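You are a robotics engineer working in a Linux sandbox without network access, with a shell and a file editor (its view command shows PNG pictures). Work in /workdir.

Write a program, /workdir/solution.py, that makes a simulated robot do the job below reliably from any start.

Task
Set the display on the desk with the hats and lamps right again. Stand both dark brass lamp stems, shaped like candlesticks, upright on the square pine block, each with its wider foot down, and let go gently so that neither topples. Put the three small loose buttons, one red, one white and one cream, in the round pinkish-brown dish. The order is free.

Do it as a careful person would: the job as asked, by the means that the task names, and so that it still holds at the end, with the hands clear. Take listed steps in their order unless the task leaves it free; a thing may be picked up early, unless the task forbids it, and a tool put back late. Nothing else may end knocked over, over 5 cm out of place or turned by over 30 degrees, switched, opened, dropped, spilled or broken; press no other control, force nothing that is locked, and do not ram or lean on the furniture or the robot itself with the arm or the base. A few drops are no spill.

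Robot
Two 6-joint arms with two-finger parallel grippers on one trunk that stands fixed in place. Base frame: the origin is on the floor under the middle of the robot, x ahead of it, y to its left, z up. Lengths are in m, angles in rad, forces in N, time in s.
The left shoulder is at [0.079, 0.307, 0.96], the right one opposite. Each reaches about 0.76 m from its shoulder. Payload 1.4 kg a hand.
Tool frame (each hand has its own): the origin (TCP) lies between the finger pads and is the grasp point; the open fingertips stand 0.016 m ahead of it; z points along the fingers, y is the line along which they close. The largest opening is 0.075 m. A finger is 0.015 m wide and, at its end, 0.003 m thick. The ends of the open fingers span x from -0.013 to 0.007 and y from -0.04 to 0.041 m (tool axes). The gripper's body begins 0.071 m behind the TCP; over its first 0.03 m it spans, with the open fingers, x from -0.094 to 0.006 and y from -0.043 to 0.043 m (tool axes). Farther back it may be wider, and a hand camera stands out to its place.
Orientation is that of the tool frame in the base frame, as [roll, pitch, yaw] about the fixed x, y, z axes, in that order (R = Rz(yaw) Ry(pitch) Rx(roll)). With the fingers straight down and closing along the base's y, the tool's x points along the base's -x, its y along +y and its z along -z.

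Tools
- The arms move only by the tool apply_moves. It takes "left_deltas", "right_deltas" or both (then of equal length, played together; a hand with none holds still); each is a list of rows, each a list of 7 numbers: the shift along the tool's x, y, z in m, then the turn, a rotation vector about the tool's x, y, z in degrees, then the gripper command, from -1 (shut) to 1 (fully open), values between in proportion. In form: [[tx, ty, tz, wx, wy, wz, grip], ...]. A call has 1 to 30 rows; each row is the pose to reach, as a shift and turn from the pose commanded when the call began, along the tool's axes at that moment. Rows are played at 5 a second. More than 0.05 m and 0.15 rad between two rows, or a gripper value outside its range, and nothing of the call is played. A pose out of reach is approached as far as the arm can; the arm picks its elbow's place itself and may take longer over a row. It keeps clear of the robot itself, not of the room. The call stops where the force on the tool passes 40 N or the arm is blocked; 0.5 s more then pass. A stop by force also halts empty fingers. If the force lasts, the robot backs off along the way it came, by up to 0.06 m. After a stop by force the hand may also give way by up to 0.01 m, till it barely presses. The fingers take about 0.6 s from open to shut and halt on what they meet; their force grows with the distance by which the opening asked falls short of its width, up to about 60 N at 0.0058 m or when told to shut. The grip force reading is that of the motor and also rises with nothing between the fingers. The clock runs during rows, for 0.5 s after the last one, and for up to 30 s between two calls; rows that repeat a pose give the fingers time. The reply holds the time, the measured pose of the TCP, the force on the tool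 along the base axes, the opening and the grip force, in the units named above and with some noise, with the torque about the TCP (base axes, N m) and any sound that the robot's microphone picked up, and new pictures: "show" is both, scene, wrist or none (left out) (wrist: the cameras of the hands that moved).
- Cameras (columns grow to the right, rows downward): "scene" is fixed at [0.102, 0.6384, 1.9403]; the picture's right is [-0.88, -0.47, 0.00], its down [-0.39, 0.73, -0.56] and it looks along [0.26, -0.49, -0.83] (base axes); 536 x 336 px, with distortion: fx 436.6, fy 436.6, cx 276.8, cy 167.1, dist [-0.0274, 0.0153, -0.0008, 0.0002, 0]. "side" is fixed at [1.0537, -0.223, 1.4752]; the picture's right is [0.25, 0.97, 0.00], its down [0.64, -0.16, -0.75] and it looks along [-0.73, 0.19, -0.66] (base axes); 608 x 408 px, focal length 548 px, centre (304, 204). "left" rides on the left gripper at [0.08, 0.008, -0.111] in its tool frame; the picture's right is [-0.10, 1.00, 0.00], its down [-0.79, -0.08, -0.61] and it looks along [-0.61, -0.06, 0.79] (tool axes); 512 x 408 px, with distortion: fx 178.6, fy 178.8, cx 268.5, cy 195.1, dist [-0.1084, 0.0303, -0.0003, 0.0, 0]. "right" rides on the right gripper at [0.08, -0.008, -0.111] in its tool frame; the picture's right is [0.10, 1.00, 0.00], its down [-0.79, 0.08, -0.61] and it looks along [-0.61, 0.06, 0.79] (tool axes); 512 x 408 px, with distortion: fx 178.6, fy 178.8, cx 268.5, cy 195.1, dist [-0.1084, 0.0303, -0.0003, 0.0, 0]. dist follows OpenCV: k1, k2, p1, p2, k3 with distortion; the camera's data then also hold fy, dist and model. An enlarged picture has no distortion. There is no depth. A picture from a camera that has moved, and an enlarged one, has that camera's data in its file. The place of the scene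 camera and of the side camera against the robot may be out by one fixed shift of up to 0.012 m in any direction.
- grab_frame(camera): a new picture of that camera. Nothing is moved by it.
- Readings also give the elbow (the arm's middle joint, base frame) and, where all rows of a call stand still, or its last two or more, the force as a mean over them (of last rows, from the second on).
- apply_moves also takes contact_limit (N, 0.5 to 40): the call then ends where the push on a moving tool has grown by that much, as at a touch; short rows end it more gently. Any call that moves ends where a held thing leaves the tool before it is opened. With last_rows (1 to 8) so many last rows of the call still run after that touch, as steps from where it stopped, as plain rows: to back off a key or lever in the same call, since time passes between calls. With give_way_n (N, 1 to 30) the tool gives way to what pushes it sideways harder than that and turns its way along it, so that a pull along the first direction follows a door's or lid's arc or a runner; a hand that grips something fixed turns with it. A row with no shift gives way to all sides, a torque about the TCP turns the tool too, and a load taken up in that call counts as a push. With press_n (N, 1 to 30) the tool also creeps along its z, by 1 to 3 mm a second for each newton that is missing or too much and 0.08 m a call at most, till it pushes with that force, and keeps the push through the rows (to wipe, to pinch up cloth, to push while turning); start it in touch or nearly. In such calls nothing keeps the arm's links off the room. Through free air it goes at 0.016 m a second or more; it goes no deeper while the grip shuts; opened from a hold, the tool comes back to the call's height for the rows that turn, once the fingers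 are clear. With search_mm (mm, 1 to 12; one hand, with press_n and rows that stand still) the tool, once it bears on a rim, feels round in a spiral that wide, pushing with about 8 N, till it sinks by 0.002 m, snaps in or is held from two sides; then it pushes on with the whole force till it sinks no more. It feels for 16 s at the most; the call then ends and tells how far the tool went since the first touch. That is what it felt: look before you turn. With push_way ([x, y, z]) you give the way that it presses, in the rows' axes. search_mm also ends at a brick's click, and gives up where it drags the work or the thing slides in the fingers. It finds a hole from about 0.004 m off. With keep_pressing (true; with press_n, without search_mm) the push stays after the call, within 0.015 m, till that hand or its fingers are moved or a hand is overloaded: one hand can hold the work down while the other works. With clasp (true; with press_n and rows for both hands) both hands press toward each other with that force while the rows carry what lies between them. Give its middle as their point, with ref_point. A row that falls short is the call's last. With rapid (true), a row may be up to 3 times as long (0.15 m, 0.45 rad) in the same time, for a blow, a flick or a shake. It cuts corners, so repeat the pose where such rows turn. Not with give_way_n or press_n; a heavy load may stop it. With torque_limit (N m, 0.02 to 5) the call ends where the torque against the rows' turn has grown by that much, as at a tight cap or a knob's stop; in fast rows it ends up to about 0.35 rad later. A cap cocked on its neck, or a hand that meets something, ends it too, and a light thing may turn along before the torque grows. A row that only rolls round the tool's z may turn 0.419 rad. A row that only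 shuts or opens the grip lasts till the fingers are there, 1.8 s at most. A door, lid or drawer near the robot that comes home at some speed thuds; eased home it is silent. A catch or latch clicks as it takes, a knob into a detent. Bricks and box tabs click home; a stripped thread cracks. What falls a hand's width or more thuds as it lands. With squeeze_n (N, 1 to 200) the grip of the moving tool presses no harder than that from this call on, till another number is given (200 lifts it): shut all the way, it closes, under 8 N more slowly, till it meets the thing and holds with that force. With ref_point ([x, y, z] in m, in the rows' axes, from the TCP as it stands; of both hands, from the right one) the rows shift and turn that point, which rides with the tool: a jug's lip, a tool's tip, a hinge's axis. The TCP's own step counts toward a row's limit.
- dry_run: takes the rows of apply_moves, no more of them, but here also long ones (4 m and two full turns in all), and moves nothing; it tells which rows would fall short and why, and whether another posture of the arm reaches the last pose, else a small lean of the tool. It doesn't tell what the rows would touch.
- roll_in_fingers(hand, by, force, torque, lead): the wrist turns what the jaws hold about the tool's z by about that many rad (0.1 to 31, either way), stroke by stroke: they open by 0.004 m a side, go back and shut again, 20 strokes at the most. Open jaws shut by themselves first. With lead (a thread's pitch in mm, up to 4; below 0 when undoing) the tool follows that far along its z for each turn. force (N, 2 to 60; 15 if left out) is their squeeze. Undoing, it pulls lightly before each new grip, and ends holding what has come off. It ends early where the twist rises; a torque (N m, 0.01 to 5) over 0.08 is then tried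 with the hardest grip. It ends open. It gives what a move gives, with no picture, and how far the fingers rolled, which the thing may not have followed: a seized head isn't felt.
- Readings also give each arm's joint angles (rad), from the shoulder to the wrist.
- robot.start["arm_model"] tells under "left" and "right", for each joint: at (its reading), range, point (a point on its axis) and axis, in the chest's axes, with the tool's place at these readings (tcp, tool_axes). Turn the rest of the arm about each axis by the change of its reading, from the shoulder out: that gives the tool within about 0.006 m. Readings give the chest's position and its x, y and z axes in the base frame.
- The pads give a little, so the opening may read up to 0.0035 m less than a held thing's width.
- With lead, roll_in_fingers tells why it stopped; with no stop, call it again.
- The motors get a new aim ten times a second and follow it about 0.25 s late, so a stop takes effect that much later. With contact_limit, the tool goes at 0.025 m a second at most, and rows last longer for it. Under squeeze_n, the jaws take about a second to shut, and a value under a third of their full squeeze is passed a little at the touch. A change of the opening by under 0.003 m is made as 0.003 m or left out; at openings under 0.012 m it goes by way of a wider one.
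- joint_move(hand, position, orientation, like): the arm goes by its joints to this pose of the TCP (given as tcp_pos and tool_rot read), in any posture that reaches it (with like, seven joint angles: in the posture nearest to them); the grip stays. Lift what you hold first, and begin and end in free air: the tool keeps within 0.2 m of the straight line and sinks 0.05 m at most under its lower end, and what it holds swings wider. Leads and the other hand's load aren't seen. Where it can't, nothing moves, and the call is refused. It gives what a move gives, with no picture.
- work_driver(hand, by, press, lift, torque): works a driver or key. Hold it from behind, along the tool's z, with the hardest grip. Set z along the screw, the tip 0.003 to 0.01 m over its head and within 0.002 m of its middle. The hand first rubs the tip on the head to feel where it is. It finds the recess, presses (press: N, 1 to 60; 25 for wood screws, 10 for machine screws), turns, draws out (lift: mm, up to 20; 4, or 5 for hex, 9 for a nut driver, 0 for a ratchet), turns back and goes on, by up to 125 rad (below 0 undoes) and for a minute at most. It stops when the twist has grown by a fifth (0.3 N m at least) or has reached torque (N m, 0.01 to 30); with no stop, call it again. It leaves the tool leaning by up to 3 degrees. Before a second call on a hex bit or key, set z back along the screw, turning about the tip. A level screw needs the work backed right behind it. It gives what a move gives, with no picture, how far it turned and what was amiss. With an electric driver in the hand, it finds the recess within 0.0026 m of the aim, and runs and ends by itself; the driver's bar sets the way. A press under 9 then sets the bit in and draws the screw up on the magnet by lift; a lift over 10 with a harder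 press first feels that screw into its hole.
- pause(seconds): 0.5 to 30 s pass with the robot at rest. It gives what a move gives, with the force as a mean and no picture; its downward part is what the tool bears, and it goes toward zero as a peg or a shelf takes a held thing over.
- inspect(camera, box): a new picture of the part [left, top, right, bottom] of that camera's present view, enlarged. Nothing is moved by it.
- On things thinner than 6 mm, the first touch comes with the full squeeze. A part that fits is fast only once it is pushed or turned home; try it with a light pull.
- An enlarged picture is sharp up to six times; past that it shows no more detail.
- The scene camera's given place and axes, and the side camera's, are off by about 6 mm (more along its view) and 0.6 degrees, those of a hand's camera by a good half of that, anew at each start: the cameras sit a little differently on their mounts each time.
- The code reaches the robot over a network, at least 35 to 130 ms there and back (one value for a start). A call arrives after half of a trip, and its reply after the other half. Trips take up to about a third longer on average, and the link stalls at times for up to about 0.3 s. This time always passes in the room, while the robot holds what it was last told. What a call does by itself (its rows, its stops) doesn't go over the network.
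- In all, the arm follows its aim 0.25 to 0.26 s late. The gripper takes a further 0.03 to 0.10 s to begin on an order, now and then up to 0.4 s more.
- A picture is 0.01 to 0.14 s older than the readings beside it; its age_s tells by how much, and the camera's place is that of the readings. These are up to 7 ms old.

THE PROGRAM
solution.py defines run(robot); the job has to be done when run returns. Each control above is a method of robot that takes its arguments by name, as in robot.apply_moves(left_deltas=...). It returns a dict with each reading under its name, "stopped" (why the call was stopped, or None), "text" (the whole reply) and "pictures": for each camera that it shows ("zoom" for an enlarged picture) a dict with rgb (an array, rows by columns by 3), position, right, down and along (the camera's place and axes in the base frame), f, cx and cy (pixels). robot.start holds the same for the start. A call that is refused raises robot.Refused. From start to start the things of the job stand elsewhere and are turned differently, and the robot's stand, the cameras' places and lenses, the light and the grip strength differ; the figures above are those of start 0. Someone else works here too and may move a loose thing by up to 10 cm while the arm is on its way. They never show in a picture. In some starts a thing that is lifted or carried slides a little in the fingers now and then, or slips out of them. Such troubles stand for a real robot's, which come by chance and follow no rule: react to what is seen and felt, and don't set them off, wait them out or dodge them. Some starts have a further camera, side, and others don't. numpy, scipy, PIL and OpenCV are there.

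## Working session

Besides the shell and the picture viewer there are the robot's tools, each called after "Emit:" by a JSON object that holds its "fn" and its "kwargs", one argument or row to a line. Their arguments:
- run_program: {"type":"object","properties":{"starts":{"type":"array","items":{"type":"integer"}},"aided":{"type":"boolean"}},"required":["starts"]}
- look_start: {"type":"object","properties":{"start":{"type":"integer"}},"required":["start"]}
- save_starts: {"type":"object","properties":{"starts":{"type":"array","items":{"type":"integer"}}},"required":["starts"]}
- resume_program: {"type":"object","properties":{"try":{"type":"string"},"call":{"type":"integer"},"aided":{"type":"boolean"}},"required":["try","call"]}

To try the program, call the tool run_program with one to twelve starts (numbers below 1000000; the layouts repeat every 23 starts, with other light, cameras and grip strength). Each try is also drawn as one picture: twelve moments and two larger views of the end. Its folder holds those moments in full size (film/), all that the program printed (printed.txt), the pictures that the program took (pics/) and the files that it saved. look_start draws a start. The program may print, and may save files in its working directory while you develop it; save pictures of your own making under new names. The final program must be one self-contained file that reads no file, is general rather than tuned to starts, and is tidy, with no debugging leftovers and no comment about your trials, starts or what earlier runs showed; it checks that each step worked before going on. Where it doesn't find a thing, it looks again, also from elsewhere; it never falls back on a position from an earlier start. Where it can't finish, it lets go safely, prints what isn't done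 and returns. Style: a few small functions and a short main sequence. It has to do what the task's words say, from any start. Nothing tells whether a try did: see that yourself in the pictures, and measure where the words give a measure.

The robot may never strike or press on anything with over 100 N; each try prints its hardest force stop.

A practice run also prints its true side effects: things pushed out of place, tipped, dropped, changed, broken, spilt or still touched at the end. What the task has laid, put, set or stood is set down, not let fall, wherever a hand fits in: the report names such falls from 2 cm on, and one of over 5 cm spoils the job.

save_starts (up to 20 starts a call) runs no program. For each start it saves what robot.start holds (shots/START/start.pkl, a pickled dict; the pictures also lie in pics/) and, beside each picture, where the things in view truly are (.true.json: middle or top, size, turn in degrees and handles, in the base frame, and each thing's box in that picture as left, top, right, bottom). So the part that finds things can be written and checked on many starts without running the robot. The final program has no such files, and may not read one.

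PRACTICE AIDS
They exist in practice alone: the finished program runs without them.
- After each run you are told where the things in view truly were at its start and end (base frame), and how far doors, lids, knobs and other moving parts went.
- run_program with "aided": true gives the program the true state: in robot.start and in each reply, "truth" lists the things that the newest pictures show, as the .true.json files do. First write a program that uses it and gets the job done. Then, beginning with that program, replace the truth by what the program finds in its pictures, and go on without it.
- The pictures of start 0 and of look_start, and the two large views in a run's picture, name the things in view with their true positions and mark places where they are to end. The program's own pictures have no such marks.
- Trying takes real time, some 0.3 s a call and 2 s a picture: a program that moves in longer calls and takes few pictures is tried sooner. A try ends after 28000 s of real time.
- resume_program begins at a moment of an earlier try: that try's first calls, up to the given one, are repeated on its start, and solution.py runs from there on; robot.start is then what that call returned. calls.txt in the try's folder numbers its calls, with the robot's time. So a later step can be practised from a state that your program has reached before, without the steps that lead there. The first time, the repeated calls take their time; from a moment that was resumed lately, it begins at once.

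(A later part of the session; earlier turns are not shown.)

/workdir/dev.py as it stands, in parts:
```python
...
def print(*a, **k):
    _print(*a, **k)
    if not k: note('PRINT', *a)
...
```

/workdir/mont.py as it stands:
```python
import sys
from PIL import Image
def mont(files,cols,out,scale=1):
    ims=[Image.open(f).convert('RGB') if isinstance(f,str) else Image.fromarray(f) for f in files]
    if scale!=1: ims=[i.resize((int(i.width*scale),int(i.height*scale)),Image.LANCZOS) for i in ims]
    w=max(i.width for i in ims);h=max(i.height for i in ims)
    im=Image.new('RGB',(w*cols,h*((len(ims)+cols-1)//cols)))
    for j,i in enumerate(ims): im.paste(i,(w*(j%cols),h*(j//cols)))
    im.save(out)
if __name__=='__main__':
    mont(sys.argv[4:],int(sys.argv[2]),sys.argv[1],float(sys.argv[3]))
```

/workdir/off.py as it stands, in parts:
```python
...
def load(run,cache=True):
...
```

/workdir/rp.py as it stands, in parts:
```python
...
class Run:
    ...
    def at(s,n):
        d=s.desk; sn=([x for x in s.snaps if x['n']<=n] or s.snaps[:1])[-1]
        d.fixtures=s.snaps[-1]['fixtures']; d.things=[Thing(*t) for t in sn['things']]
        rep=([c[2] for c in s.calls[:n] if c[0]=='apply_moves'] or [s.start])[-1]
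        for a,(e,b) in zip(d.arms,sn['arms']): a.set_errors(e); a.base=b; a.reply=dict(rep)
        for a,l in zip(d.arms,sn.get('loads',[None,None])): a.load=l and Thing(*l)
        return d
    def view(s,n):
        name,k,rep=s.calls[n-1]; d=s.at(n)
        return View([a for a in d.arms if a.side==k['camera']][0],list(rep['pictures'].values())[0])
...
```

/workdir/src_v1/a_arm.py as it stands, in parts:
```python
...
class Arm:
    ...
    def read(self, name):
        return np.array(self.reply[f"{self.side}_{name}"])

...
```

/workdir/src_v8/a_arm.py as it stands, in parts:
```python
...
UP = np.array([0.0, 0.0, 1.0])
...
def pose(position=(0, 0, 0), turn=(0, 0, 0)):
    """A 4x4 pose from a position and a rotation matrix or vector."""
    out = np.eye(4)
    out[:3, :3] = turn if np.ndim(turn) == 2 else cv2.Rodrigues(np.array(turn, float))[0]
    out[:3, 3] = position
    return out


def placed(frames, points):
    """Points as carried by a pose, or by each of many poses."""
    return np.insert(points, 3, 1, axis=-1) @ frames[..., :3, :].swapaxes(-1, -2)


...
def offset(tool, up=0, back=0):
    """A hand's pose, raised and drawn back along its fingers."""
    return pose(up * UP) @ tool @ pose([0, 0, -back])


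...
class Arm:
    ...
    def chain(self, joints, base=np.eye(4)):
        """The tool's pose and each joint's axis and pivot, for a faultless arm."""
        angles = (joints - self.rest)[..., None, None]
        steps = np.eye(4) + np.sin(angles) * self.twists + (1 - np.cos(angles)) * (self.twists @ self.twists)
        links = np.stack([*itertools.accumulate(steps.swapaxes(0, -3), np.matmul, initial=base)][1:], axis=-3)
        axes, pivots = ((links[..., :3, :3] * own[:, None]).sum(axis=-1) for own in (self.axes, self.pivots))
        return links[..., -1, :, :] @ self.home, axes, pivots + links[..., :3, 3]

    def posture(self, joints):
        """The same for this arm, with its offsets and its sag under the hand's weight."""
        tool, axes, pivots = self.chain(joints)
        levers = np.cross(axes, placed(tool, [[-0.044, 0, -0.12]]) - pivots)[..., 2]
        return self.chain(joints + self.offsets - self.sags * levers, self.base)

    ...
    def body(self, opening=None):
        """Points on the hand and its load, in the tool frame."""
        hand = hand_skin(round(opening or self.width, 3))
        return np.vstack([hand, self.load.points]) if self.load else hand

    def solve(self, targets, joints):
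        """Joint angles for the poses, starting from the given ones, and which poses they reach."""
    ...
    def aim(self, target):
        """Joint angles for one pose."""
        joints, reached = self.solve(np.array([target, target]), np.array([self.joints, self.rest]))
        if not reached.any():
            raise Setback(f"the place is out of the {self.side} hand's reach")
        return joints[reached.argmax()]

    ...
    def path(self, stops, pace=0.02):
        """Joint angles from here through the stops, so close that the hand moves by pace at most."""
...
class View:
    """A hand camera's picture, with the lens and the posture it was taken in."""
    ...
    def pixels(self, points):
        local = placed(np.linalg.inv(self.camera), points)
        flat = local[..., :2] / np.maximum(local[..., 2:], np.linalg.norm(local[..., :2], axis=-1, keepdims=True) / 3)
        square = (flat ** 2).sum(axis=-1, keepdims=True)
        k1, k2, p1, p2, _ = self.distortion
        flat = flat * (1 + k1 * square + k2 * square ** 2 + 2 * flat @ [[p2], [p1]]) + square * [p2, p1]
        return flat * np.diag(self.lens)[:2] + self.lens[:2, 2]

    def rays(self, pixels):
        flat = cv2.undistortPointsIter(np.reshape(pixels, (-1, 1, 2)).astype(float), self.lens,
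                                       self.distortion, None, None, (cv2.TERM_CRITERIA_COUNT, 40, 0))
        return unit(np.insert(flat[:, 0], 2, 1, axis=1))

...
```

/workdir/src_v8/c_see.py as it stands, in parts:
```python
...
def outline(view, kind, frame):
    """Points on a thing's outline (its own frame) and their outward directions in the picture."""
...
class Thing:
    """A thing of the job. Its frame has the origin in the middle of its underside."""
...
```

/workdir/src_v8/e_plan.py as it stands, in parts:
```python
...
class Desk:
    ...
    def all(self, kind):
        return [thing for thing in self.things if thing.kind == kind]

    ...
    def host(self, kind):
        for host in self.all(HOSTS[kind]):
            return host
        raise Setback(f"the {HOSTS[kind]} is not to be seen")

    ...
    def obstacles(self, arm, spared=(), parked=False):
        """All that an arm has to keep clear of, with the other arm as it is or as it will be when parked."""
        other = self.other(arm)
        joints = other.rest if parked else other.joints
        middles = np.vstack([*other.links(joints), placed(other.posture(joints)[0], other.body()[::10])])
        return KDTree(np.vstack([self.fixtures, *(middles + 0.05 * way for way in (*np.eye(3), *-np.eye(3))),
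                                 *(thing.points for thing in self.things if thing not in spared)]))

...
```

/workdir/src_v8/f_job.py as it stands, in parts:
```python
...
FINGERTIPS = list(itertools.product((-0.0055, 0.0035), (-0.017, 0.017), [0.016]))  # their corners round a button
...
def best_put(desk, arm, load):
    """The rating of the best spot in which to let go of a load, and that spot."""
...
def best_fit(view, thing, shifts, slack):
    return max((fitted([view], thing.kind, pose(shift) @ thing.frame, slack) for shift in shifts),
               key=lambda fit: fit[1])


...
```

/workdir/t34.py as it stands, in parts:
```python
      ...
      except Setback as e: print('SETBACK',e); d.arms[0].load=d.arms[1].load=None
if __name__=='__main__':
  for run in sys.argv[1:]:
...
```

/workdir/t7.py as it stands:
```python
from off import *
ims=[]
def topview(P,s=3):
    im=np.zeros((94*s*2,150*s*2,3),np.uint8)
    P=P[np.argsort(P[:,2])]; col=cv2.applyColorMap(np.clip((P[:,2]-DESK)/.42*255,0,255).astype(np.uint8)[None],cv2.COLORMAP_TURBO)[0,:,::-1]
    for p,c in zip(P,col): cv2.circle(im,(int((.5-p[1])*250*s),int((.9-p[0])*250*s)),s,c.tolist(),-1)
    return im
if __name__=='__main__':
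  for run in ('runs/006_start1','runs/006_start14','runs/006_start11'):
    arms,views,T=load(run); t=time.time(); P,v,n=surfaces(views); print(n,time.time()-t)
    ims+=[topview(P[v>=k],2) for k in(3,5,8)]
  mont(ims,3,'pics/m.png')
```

```bash
cd /workdir && cat > t82.py <<'E'
from rp import *
import re
r=Run('runs/024_start127')
for n in (196,197,198,199,200,201):
    t=r.calls[n-1][2]['text']; print(n, [l for l in t.split('\n') if not l.startswith(('left_','chest','clock','right_t','right_g','right_c'))])
    x=np.array(r.calls[n-1][1]['right_deltas']); print('   rows',np.round(x[[0,len(x)//2,-1],:6],3).tolist())
print(r.start['arm_model']['right']['range'])
d=r.at(195); arm=d.arms[0]; print(arm.pivots)
rating,spot=best_put(d,arm,arm.load); host=d.host('button'); T=offset(host.frame@spot@np.linalg.inv(arm.load.frame),.015); goal=arm.aim(T); ob=d.obstacles(arm)
for q in arm.path([goal])[::2]:
    b=arm.body(); P=placed(arm.posture(q)[0],b); dd,ii=ob.query(P); k=dd.argmin(); print(round(dd[k]*1000),b[k]*1000,ob.data[ii[k]]*1000)
E
OMP_NUM_THREADS=1 python t82.py
cat > t83.py <<'E'
# largest elbow angle and nearest approach to the trunk in logged runs
import pickle,glob,numpy as np
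for run in sorted(glob.glob('runs/01[3-7]_*'))+sorted(glob.glob('runs/024_*')):
    try: s,c,_=pickle.load(open(run+'/log.pkl','rb'))
    except Exception: continue
    M=[(rep[f'{a}_joint angles'][3],rep[f'{a}_tcp_pos'][0],rep[f'{a}_grip_force']>8,n) for n,(name,k,rep) in enumerate(c,1) if name=='apply_moves' for a in('left','right') if a+'_deltas' in k]
    M=np.array(M); L=M[M[:,2]>0]
    print(run[5:],f"elbow {M[:,0].max():.2f} x {M[:,1].min():.2f} | laden {L[:,0].max():.2f} {L[:,1].min():.2f}",end=' || ')
E
python t83.py
```

```text
196 ['right_joint angles: [0.719, 0.023, 0.0, 2.416, 0.449, 1.789, -0.789]', 'right_elbow: [0.079, -0.2828, 1.2239]', "right joints allow a turn about the tool's z of: [3.142, -1.222]"]
   rows [[-0.016, -0.002, -0.01, 0.699, -0.641, 1.208], [-0.165, 0.047, -0.109, 3.92, -6.409, 14.063], [-0.126, 0.053, -0.107, 7.757, -23.728, 47.856]]
197 ['right_joint angles: [0.78, -0.291, 0.0, 2.775, 0.283, 1.641, -0.368]', 'right_elbow: [0.0199, -0.3388, 1.213]', "right hand out of reach, approached as far as the arm can: row 7 (row 7: the arm would meet the robot's body; short by 0.011 m and 0.052 rad)", "right joints allow a turn about the tool's z of: [0.349, 0.0]"]
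   rows [[0.004, 0.017, 0.001, -0.986, -2.083, 3.538], [-0.036, 0.025, 0.007, -7.102, -14.346, 29.416], [-0.077, -0.117, 0.085, -9.421, -18.837, 37.887]]
198 ['right_joint angles: [0.782, -0.291, 0.0, 2.78, 0.279, 1.639, -0.368]', 'right_elbow: [0.0199, -0.3388, 1.213]', "right hand out of reach, approached as far as the arm can: row 1 (row 1: the arm would meet the robot's body; short by 0.02 m and 0.035 rad)", "right joints allow a turn about the tool's z of: [0.349, 0.0]"]
   rows [[-0.008, 0.018, -0.003, -0.579, 1.455, -1.268], [0.037, 0.094, -0.042, 5.097, 12.491, -26.585], [0.003, 0.032, -0.022, 1.208, 30.086, -56.717]]
199 ['right_joint angles: [0.782, -0.291, 0.0, 2.78, 0.279, 1.639, -0.368]', 'right_elbow: [0.0199, -0.3388, 1.213]', "right hand out of reach, approached as far as the arm can: row 1 (row 1: the arm would meet the robot's body; short by 0.0 m and 0.0 rad)", "right joints allow a turn about the tool's z of: [0.349, 0.0]"]
   rows [[0.0, 0.0, 0.0, 0.0, 0.0, 0.0], [0.0, 0.0, 0.0, 0.0, 0.0, 0.0], [0.0, 0.0, 0.0, 0.0, 0.0, 0.0]]
200 ['right_mean force: [1.52, -0.52, 0.81]', 'right_joint angles: [0.787, -0.291, 0.0, 2.78, 0.274, 1.641, -0.354]', 'right_elbow: [0.02, -0.3398, 1.213]', "right joints allow a turn about the tool's z of: [0.524, 0.0]", 'heard: thud']
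   rows [[0.0, 0.0, 0.0, 0.0, 0.0, 0.0], [0.0, 0.0, 0.0, 0.0, 0.0, 0.0], [0.0, 0.0, 0.0, 0.0, 0.0, 0.0]]
201 ['right_joint angles: [0.81, -0.654, 0.0, 2.438, 0.981, 1.639, -0.33]', 'right_elbow: [-0.0369, -0.4019, 1.169]', "right joints allow a turn about the tool's z of: [0.175, -1.745]"]
   rows [[-0.004, -0.002, -0.01, 0.005, -0.014, 0.001], [-0.009, -0.005, -0.08, -0.004, -0.056, 0.013], [-0.016, -0.01, -0.126, -0.009, -0.062, 0.016]]
[[-2.58309, 3.01942], [-1.53589, 2.05949], [0.0, 0.0], [0.03491, 3.05433], [-1.53589, 1.53589], [0.03491, 3.10669], [-2.05949, 2.05949]]
[[ 0.06 -0.3   0.92]
 [ 0.08 -0.29  0.96]
 [ 0.08 -0.29  0.96]
 [ 0.1  -0.28  1.22]
 [ 0.33 -0.18  1.26]
 [ 0.36 -0.16  1.19]
 [ 0.33 -0.18  1.15]]
14 [  90.09   19.   -104.43] [ 428. -320.  942.]
4 [  98.06   19.   -114.7 ] [ 428. -320.  948.]
2 [  90.09   17.42 -104.43] [ 422. -314.  924.]
1 [  90.09   19.   -104.43] [ 410. -314.  912.]
1 [  99.29    6.33 -116.28] [ 410. -314.  918.]
2 [ 104.19  -19.   -122.6 ] [ 422. -314.  918.]
1 [ 104.19  -19.   -122.6 ] [ 410. -308.  906.]
13 [ 104.19  -19.   -122.6 ] [ 410. -308.  900.]
7 [-20.    10.5    6.75] [ 440.5  -144.05  780.34]
1 [-1.91  9.79 13.25] [ 438.41 -142.69  779.34]
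5 [  7.  -10.5  16. ] [ 450.79 -145.93  780.34]
17 [ 3.24  4.13 20.38] [ 441.72 -102.23  766.64]
013_start1 elbow 2.35 x 0.29 | laden 2.16 0.38 || 013_start13 elbow 2.38 x 0.28 | laden 2.30 0.45 || 013_start17 elbow 2.36 x 0.29 | laden 2.12 0.41 || 013_start19 elbow 2.32 x 0.27 | laden 2.23 0.48 || 013_start20 elbow 2.90 x 0.30 | laden 2.71 0.45 || 013_start21 elbow 2.55 x 0.29 | laden 2.51 0.40 || 013_start22 elbow 2.63 x 0.28 | laden 2.56 0.36 || 013_start4 elbow 2.27 x 0.29 | laden 2.17 0.41 || 013_start5 elbow 2.39 x 0.28 | laden 2.02 0.42 || 013_start7 elbow 2.40 x 0.28 | laden 2.09 0.42 || 014_start28 elbow 2.41 x 0.29 | laden 2.39 0.42 || 014_start33 elbow 2.27 x 0.29 | laden 2.04 0.42 || 014_start34 elbow 2.55 x 0.29 | laden 2.50 0.42 || 014_start37 elbow 2.39 x 0.27 | laden 2.18 0.48 || 014_start38 elbow 2.29 x 0.29 | laden 2.29 0.42 || 014_start39 elbow 2.61 x 0.30 | laden 2.52 0.42 || 014_start40 elbow 2.63 x 0.30 | laden 2.58 0.41 || 014_start41 elbow 2.41 x 0.27 | laden 2.34 0.42 || 014_start42 elbow 2.36 x 0.27 | laden 2.26 0.47 || 014_start45 elbow 2.46 x 0.28 | laden 2.40 0.42 || 015_start100 elbow 2.65 x 0.30 | laden 2.59 0.38 || 015_start101 elbow 2.45 x 0.23 | laden 2.38 0.45 || 015_start102 elbow 2.26 x 0.28 | laden 2.03 0.41 || 015_start103 elbow 2.67 x 0.30 | laden 2.61 0.40 || 015_start106 elbow 2.34 x 0.27 | laden 1.87 0.48 || 015_start107 elbow 2.31 x 0.30 | laden 2.30 0.41 || 015_start108 elbow 2.59 x 0.30 | laden 2.53 0.42 || 015_start109 elbow 2.63 x 0.30 | laden 2.58 0.41 || 015_start110 elbow 2.43 x 0.29 | laden 2.36 0.42 || 015_start111 elbow 2.41 x 0.27 | laden 2.24 0.46 || 016_start46 elbow 2.40 x 0.29 | laden 2.33 0.40 || 016_start48 elbow 2.50 x 0.28 | laden 2.44 0.31 || 016_start49 elbow 2.49 x 0.29 | laden 2.44 0.37 || 016_start52 elbow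 2.60 x 0.28 | laden 2.54 0.29 || 016_start58 elbow 2.69 x 0.29 | laden 2.61 0.38 || 016_start59 elbow 2.59 x 0.28 | laden 2.42 0.43 || 016_start66 elbow 2.58 x 0.30 | laden 2.53 0.42 || 016_start67 elbow 2.52 x 0.29 | laden 2.48 0.41 || 017_start34 elbow 2.63 x 0.29 | laden 2.52 0.30 || 017_start42 elbow 2.35 x 0.27 | laden 2.26 0.45 || 017_start48 elbow 2.49 x 0.28 | laden 2.38 0.41 || 017_start52 elbow 2.60 x 0.28 | laden 2.54 0.41 || 017_start58 elbow 2.66 x 0.27 | laden 2.60 0.35 || 017_start67 elbow 2.56 x 0.29 | laden 2.51 0.41 || 024_start127 elbow 2.78 x 0.19 | laden 2.78 0.21 || 024_start131 elbow 2.59 x 0.30 | laden 2.53 0.42 || 024_start134 elbow 2.32 x 0.27 | laden 2.25 0.47 || 
```

```bash
cd /workdir
cat > t84.py <<'E'
# overlay a guessed shoulder plate on the side, scene and wrist pictures of start 0
import json,cv2,numpy as np,sys,itertools
x0,x1,y,z0,z1=map(float,sys.argv[1:6]); ims=[]
for cam in('side','scene','right','left'):
    j=json.load(open(f'start0/pics/000_{cam}.json')); im=cv2.imread(f'start0/pics/000_{cam}.png'); im=(255*(im/255)**.55).astype(np.uint8)
    R=np.array([j['right'],j['down'],j['along']]); K=np.array([[j['f'],0,j['cx']],[0,j.get('fy',j['f']),j['cy']],[0,0,1.]])
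    C=np.array(list(itertools.product((x0,x1),(-y,y),(z0,z1))))
    for a,b in itertools.combinations(C,2):
        if (a!=b).sum()==1:
            P=(np.linspace(a,b,60)-j['position'])@R.T; P=P[P[:,2]>0.4*np.hypot(P[:,0],P[:,1])]
            if len(P):
                for p in cv2.projectPoints(P,np.zeros(3),np.zeros(3),K,np.array(j.get('dist',[0]*5),float))[0][:,0]: cv2.circle(im,tuple(p.astype(int)),0,(0,255,0),1)
    ims.append(cv2.resize(im,(720,500)))
cv2.imwrite('pics/m.png',np.vstack([np.hstack(ims[:2]),np.hstack(ims[2:])]))
E
python t84.py -0.08 0.14 0.40 0.85 0.89
cat > t85.py <<'E'
# how far off is a button (seen from the hover) when the fingertips touch?  plain vs. moved along the ray
from rp import *
import re
out=[]
for run in sorted(glob.glob('runs/01[5-7]_*'))+sorted(glob.glob('runs/024_*')):
    try: r=Run(run)
    except Exception: continue
    L=open(run+'/log.txt').read().split('\n')
    for i,l in enumerate(L):
        m=re.match(r'\s+best_take button (\w+) \[(.*?)\] h(\S+) t(\S+)',l)
        if not m: continue
        p=np.array(m[2].split(),float)/1000; tr=[]; td=[]
        for k in L[i+1:]:
            if 'take/travel' in k: tr.append(int(k.split()[0]))
            if 'straddle/touch_down' in k: td.append(int(k.split()[0]))
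            if len(td)==2 or 'PRINT' in k: break
        if len(td)<2 or not tr: continue
        v=r.view(tr[-1]+1); b=min(r.desk.all('button'),key=lambda t:np.linalg.norm(t.frame[:3,3]-p)); slack=np.array([.004,.004,0,0,0,0]); sh=np.unique(1.25*slack[:3]*list(itertools.product((-1,0,1),repeat=3)),axis=0)
        f1,m1=best_fit(v,b,sh,slack); c=v.camera[:3,3]
        w=r.view(td[1]+1); dz=placed(w.arm.tool,FINGERTIPS)[:,2].min()-f1[2,3]
        f2,m2=best_fit(w,Thing('button',pose(dz*UP)@f1),sh,slack)
        ray=f1[:3,3]-c; h=np.radians(float(m[3])); A=np.array([[np.cos(h),np.sin(h),0],[-np.sin(h),np.cos(h),0]])
        out.append([float(m[4]),m1,m2,dz*1000,*(A@(f2-f1)[:3,3]*1000),*(A@(f2[:3,3]-f1[:3,3]-ray*dz/ray[2])*1000)])
out=np.array(out); np.save('cache/t85.npy',out)
for lo,hi in((-50,-15),(-15,5),(5,25),(25,50)):
    o=out[(out[:,0]>lo)&(out[:,0]<=hi)&(out[:,2]>.8)]; print(lo,hi,len(o),'dz,plain xy,ray xy: mean',o[:,3:].mean(0),'sd',o[:,3:].std(0))
print(out[(out[:,0]>25)|(out[:,2]<.8)])
E
OMP_NUM_THREADS=1 python t85.py
```

```text
-50 -15 12 dz,plain xy,ray xy: mean [-1.9   0.33 -0.51  0.36 -0.63] sd [2.23 0.45 0.58 0.22 0.54]
-15 5 5 dz,plain xy,ray xy: mean [-3.08  1.87 -0.17  0.71 -0.24] sd [2.22 0.96 0.33 0.43 0.31]
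5 25 17 dz,plain xy,ray xy: mean [-1.91  1.66  0.01  0.1  -0.05] sd [4.87 3.41 1.27 1.18 1.4 ]
25 50 7 dz,plain xy,ray xy: mean [-1.95  3.04  0.69  0.66  0.6 ] sd [2.3  3.16 1.17 0.79 1.16]
[[ 30.     0.96   0.92  -0.27   1.05   1.53   0.73   1.52]
 [ 30.     0.93   0.95  -0.86   1.35  -0.25   0.34  -0.26]
 [-10.     0.98   0.62  -5.59   7.65  -1.89   6.11  -2.  ]
 [ 37.     0.97   0.96  -0.26   1.94  -1.53   1.51  -1.56]
 [ 30.     0.92   0.93  -2.07   1.86   1.26  -0.74   1.06]
 [ 30.     0.94   0.9    0.31  -0.28   2.21   0.07   2.23]
 [ 37.     0.81   0.54  -7.85  15.72  -5.39   4.47  -5.96]
 [ 30.     0.85   0.97  -6.51   9.45   1.21   1.75   1.03]
 [ 10.     0.91   0.29  -4.81   1.87   8.87  -1.13   8.57]
 [ 37.     0.87   0.48  -6.08  -3.38  -8.59 -12.14  -9.2 ]
 [ 30.     0.95   0.96  -4.     5.89   0.36   0.94   0.19]]
```

View /workdir/pics/m.png

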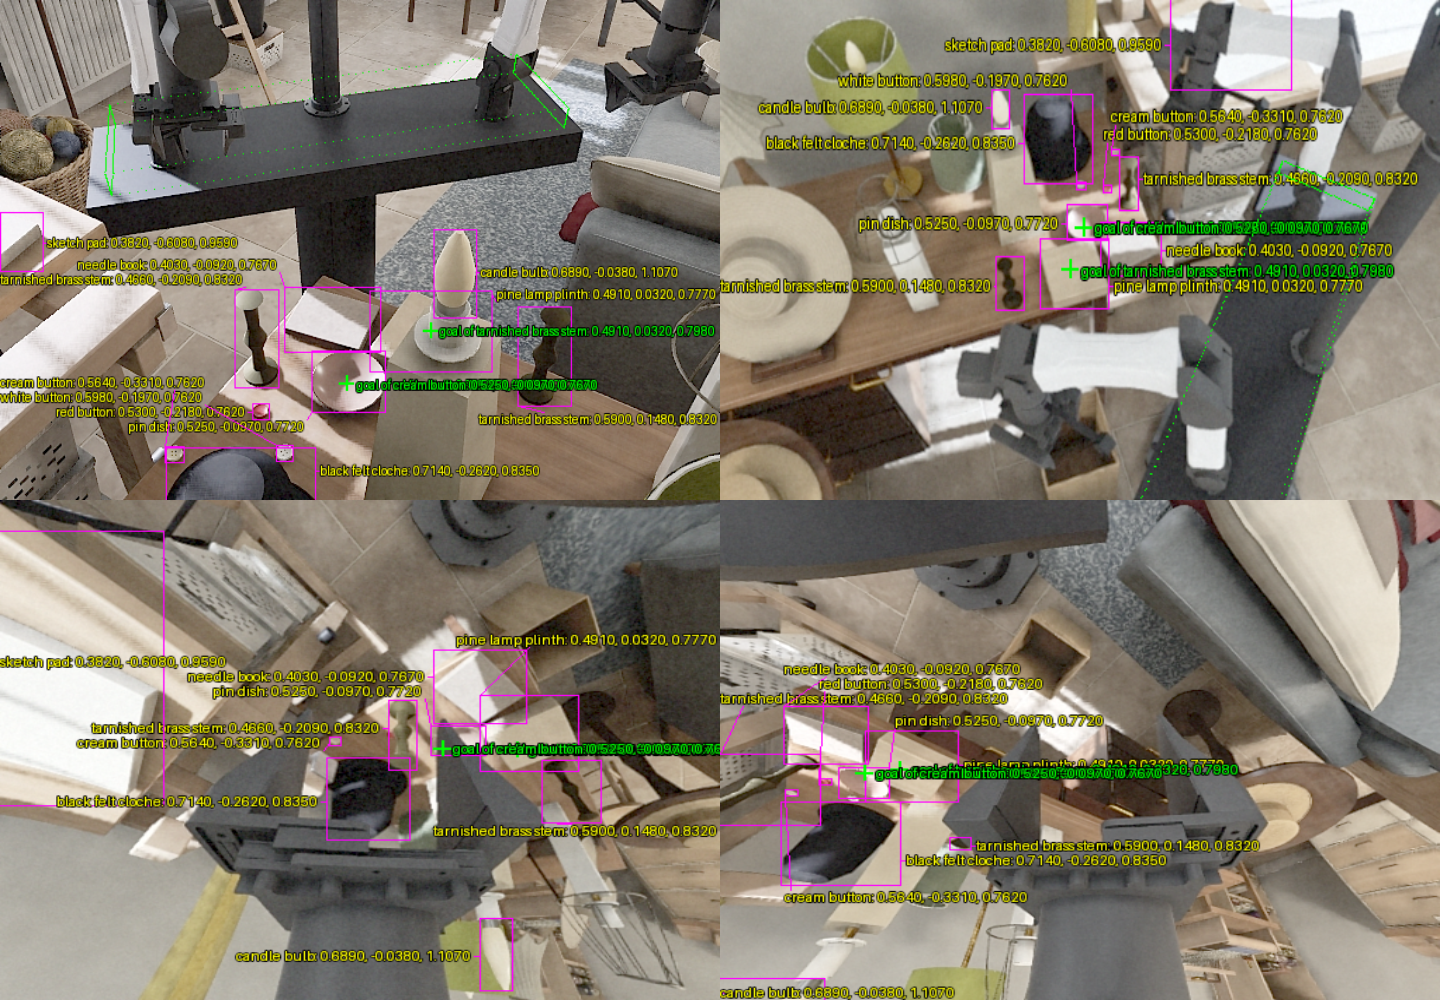

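```bash
cd /workdir && cat > t86.py <<'E'
import json,cv2,numpy as np
np.set_printoptions(precision=3,suppress=True)
def ray(cam,u,v):
    j=json.load(open(f'start0/pics/000_{cam}.json')); H,W=cv2.imread(f'start0/pics/000_{cam}.png').shape[:2]
    R=np.array([j['right'],j['down'],j['along']]); K=np.array([[j['f'],0,j['cx']],[0,j.get('fy',j['f']),j['cy']],[0,0,1.]])
    f=cv2.undistortPoints(np.array([[[u*W/720,v*H/500]]]),K,np.array(j.get('dist',[0]*5),float))[0,0]; d=np.append(f,1)@R
    return np.array(j['position']),d/np.linalg.norm(d)
def tri(*rs):
    A=[np.eye(3)-np.outer(d,d) for _,d in rs]; return np.linalg.solve(sum(A),sum(a@p for a,(p,_) in zip(A,rs)))
c=tri(ray('side',578,160),ray('left',388,29)); print('front left bottom',c)
for n,uv in dict(top_left=(583,130),top_right=(89,207)).items():
    p,d=ray('side',*uv); print(n,p+d*(c[0]-p[0])/d[0])
print('front right top',tri(ray('side',89,207),ray('scene',1277-720,160)),'back right top',tri(ray('side',93,128),ray('scene',1372-720,197)))
E
python t86.py
cat > t87.py <<'E'
from rp import *
r=Run('runs/024_start127'); d=r.at(196); arm=d.arms[0]; X=np.array(r.calls[196][1]['right_deltas']); T0=arm.chain(arm.joints)[0]
for i in (0,3,4,5,6,7):
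    T=T0@pose(X[i,:3],np.radians(X[i,3:6])); P=placed(T,arm.body()); q=arm.solve(T[None],arm.joints)[0][0]; print(i+1,T[:3,3]*1000,'rearmost',P[P[:,0].argmin()]*1000,'pivots',arm.chain(q)[2][[4,6]].ravel()*1000,q)
for a in r.at(0).arms:
    P=placed(a.tool,a.body()); print('rest',P[P[:,0].argmin()]*1000)
E
OMP_NUM_THREADS=1 python t87.py
```

```text
front left bottom [0.167 0.434 0.793]
top_left [0.167 0.422 0.859]
top_right [ 0.167 -0.433  0.854]
front right top [ 0.155 -0.436  0.847] back right top [-0.079 -0.44   0.85 ]
1 [ 281.73 -182.53  839.47] rearmost [ 201.9  -170.37  992.68] pivots [ 222.55 -156.07 1074.81  247.95 -141.83  969.84] [ 0.72 -0.02  0.    2.47  0.43  1.75 -0.72]
4 [ 241.89 -184.63  828.43] rearmost [ 157.68 -292.18  915.56] pivots [ 186.93 -180.04 1067.28  214.81 -159.06  963.85] [ 0.76 -0.18  0.    2.64  0.36  1.68 -0.52]
5 [ 228.88 -185.31  823.94] rearmost [ 140.46 -293.02  906.57] pivots [ 175.58 -188.38 1063.43  204.17 -165.13  960.63] [ 0.77 -0.23  0.    2.69  0.33  1.66 -0.45]
6 [ 216.04 -185.96  819.08] rearmost [ 123.64 -293.47  897.51] pivots [ 164.53 -196.85 1058.93  193.78 -171.32  956.81] [ 0.78 -0.28  0.    2.75  0.31  1.64 -0.38]
7 [ 203.39 -186.57  813.87] rearmost [ 107.25 -293.56  888.44] pivots [ 153.81 -205.4  1053.78  183.65 -177.6   952.4 ] [ 0.79 -0.33  0.    2.81  0.28  1.62 -0.31]
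8 [ 217.02 -176.51  819.44] rearmost [ 120.08 -283.15  893.47] pivots [ 168.04 -196.6  1059.54  198.41 -168.89  958.28] [ 0.76 -0.27  0.    2.74  0.28  1.6  -0.31]
rest [ 177.98 -159.64 1138.62]
rest [ 184.82  389.33 1117.44]
```

```bash
cd /workdir; cat > t88.py <<'E'
from off import *
import json
def jview(run,n):
    j=json.load(open(f'{run}/pics/{n:03d}_zoom.json')); v=View.__new__(View); v.rgb=cv2.imread(f'{run}/pics/{n:03d}_zoom.png')[...,::-1].copy()
    v.camera=pose(j['position'],np.transpose([j[k] for k in('right','down','along')])); v.lens=np.array([[j['f'],0,j['cx']-.5],[0,j['f'],j['cy']-.5],[0,0,1]]); v.distortion=np.zeros(5); v.free=np.ones(v.rgb.shape[:2],np.uint8); return v
if __name__=='__main__':
  ims=[]
  for n in (123,203,336,375,407,449,492,535,567,573,606,612,673):
    v=jview('runs/023_start134',n); d=v.camera[:3,:3]@v.rays([np.array(v.rgb.shape[1::-1])/2])[0]; s=''
    for z in (.745,.75,.755,.76,.765,.77):
        p=v.camera[:3,3]+d*(z+.0025-v.camera[2,3])/d[2]-.0025*UP; b=Thing('button',pose(p)); slack=np.array([.004,.004,0,0,0,0]); sh=np.unique(1.25*slack[:3]*list(itertools.product((-1,0,1),repeat=3)),axis=0)
        f,m=best_fit(v,b,sh,slack); f2,m2=best_fit(v,b,np.vstack([sh,2*sh,3*sh]),slack); s+=f' | {m:.2f} {m2:.2f} {np.linalg.norm((f2-b.frame)[:3,3])*1000:.0f}'
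        if z==.76:
            im=v.rgb.copy()
            for fr,c in((f,(0,255,0)),(f2,(0,0,255))):
                for q in v.pixels(placed(fr,outline(v,'button',fr)[0])): cv2.circle(im,tuple(q.astype(int)),1,c,-1)
            im=cv2.resize(im,(320,255)); cv2.putText(im,str(n),(4,16),0,.55,(0,255,0),2); ims.append(im)
    print(n,s)
  mont(ims,5,'pics/m.png')
E
OMP_NUM_THREADS=1 python t88.py; sed -n '78,144p' runs/024_start134/log.txt | grep -v "straddle/reach" | cut -c1-140
```

```text
123  | 0.74 0.74 2 | 0.82 0.82 3 | 0.85 0.85 3 | 0.86 0.86 4 | 0.92 0.92 3 | 0.92 0.92 3
203  | 0.79 0.83 19 | 0.79 0.87 18 | 0.89 0.90 16 | 0.92 0.92 14 | 0.86 0.86 13 | 0.80 0.80 12
336  | 0.60 0.77 21 | 0.61 0.81 20 | 0.58 0.85 19 | 0.79 0.89 17 | 0.90 0.91 16 | 0.90 0.91 14
375  | 0.52 0.75 26 | 0.50 0.80 25 | 0.49 0.85 23 | 0.47 0.89 21 | 0.48 0.92 19 | 0.52 0.92 17
407  | 0.66 0.78 21 | 0.67 0.83 20 | 0.70 0.86 18 | 0.88 0.89 17 | 0.90 0.90 15 | 0.91 0.91 14
449  | 0.73 0.85 13 | 0.85 0.88 12 | 0.87 0.87 10 | 0.92 0.92 9 | 0.89 0.89 7 | 0.91 0.91 7
492  | 0.68 0.78 19 | 0.69 0.83 18 | 0.86 0.86 16 | 0.90 0.90 15 | 0.89 0.90 13 | 0.91 0.91 12
535  | 0.80 0.82 11 | 0.90 0.90 11 | 0.91 0.92 10 | 0.90 0.90 8 | 0.88 0.89 7 | 0.84 0.84 6
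567  | 0.65 0.77 20 | 0.66 0.83 20 | 0.70 0.87 18 | 0.91 0.91 17 | 0.93 0.93 15 | 0.93 0.93 13
573  | 0.62 0.67 21 | 0.61 0.63 18 | 0.60 0.63 21 | 0.57 0.61 19 | 0.56 0.63 16 | 0.58 0.63 13
606  | 0.67 0.85 17 | 0.81 0.87 16 | 0.87 0.87 14 | 0.91 0.92 13 | 0.91 0.91 11 | 0.92 0.92 10
612  | 0.38 0.48 18 | 0.49 0.50 18 | 0.51 0.51 15 | 0.54 0.55 13 | 0.57 0.57 10 | 0.56 0.56 7
673  | 0.79 0.80 11 | 0.90 0.90 11 | 0.93 0.93 11 | 0.87 0.87 11 | 0.95 0.95 7 | 0.92 0.92 6
   best_take button right [ 615.6 -100.6  776.7] h-15 t37.0 l0.0 rate 0.83 (13s)
102 243s park/travel l 24 [ 265.5  428.9 1001.2] h-1 t-3.7 l0.6 w67.9 g0 [-5 -3 -2] 
103 245s take/grip r 3 [ 263.7 -181.8 1001.2] h-4 t-4.2 l2.8 w38.4 g0 [0 0 0] 
104 250s take/travel r 22 [596.4 -98.5 822. ] h-15 t36.6 l-0.0 w38.4 g0 [-7 -4  0] 
105      true red button [642. -95. 762.] tilt 0
   best_fit sight button shift [-7.   0.4  0. ] m0.87 (0s)
   reach miss [ 0.4 -1.   1.4] [-0.1 -0.1  0.1] (8s)
110 256s straddle/touch_down r 4 [ 609.3 -100.9  775. ] h-15 t37.4 l0.2 w38.4 g0 [-3 -1  2] 
111 257s straddle/touch_down r 4 [ 608.4 -101.2  771.1] h-15 t37.2 l0.1 w31.5 g1 [-5 -2  4] 
112      true red button [642. -95. 762.] tilt 0
   best_fit sight button shift [-5.5 -7.4  0. ] m0.48 (0s)
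PRINT Looking again: the button is not seen where it was
113 261s recover/withdraw r 16 [559.4 -94.7 857.5] h-15 t35.6 l-1.2 w31.5 g0 [ 0  0 -3] 
   take_stock 16v block [508.8  59.6 761.9] up1.00 m0.72; dish [543.1 -69.1 759. ] up1.00 m0.76; stem [478.8  58.6 796.5] up1.00 m0.74; stem
   best_take button right [ 618.2 -105.6  774. ] h9 t30.0 l0.0 rate 0.61 (16s)
142 340s take/grip r 3 [ 264.1 -185.7 1002. ] h-4 t-4.0 l2.1 w38.4 g0 [-1  0  0] 
143 346s take/travel r 23 [ 602.7 -105.9  816.9] h8 t30.1 l0.3 w38.4 g0 [0 0 1] 
144      true red button [642. -95. 762.] tilt 0
   best_fit sight button shift [-2.4 -2.2  0. ] m0.95 (0s)
   reach miss [ 0.9 -0.2  0.7] [-0.1  0.1 -0.2] (4s)
147 350s straddle/touch_down r 4 [ 617.  -107.8  772.7] h9 t30.0 l-0.1 w38.4 g0 [-2 -1  2] 
148 351s straddle/touch_down r 4 [ 617.7 -107.8  770.9] h9 t30.3 l-0.2 w31.5 g0 [-2  0  4] 
149      true red button [642. -95. 762.] tilt 0
   best_fit sight button shift [5.8 1.3 0. ] m0.96 (0s)
150 353s take/straddle r 7 [ 600.6 -113.4  791.5] h9 t28.5 l-0.8 w38.4 g0 [-1 -1 -1] 
   reach miss [-2.2 -1.  -1.5] [ 0.1  0.7 -0.1] (12s)
156 361s straddle/touch_down r 4 [ 617.1 -107.8  771.8] h9 t29.4 l0.2 w38.4 g0 [-4 -1  4] 
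157 363s straddle/touch_down r 4 [ 617.6 -106.9  771. ] h9 t29.5 l0.4 w31.5 g1 [2 1 6] 
158      true red button [642. -95. 762.] tilt 0
   best_fit sight button shift [-0.1  0.3  0. ] m0.96 (0s)
159 365s take/straddle r 8 [ 600.4 -112.   789.1] h9 t27.6 l0.0 w38.4 g0 [ 8  3 -1] 
   reach miss [-0.2 -0.1  1.1] [ 0.2  0.1 -0.1] (8s)
163 371s straddle/touch_down r 4 [ 623.1 -105.8  771.6] h9 t30.4 l0.3 w38.4 g0 [0 1 3] 
164 373s straddle/touch_down r 4 [ 623.7 -105.7  771.6] h9 t30.4 l0.2 w30.6 g0 [-10  -3   4] 
165      true red button [642. -95. 762.] tilt 0
   best_fit sight button shift [-1.  -0.8  0. ] m0.98 (0s)
   straddle [-3.4 -0.8 -0.9] (50s)
166 375s take/grip r 3 [ 625.4 -103.9  770.9] h9 t30.8 l0.3 w20.2 g14 [-10  -4   3] 
167 378s take/withdraw r 14 [ 603.7 -109.9  790.5] h9 t27.9 l-0.5 w20.2 g14 [ 8  4 -2] 
   best_put 0.86 (1s)
168 383s put/travel r 15 [551.1 -76.5 799.2] h19 t30.5 l-0.2 w20.2 g14 [ 5  1 -1] 
169      true red button [569. -71. 787.] tilt 1
   best_fit sight dish shift [-2.1  0.3  2. ] m0.90 (0s)
170 384s put/reach r 2 [549.  -72.3 797.3] h20 t30.7 l-0.4 w20.2 g14 [-1 -1  1] 
171 385s put/reach r 3 [550.3 -67.8 793.6] h20 t31.4 l0.2 w20.2 g15 [1 0 0] 
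172 386s put/reach r 2 [545.3 -70.3 783.3] h20 t29.8 l0.0 w20.2 g15 [-10  -5   1] 
   reach miss [-1.6  0.7 -2.5] [-0.   0.2  0.3] (9s)
173      true red button [564. -64. 773.] tilt 0
   best_fit sight dish shift [ 0.2 -0.4 -1.4] m0.91 (0s)
174 388s release/grip r 8 [545.9 -70.7 783.9] h20 t29.8 l0.0 w31.3 g0 [-5 -2  2] 
175 392s release/withdraw r 14 [505.7 -85.7 890.2] h21 t28.1 l-0.0 w31.3 g0 [ 0 -1 -1] 
176      true red button [564. -64. 766.] tilt 0
   best_fit sight button shift [-6.1 -5.1  0. ] m0.97 (0s)
```

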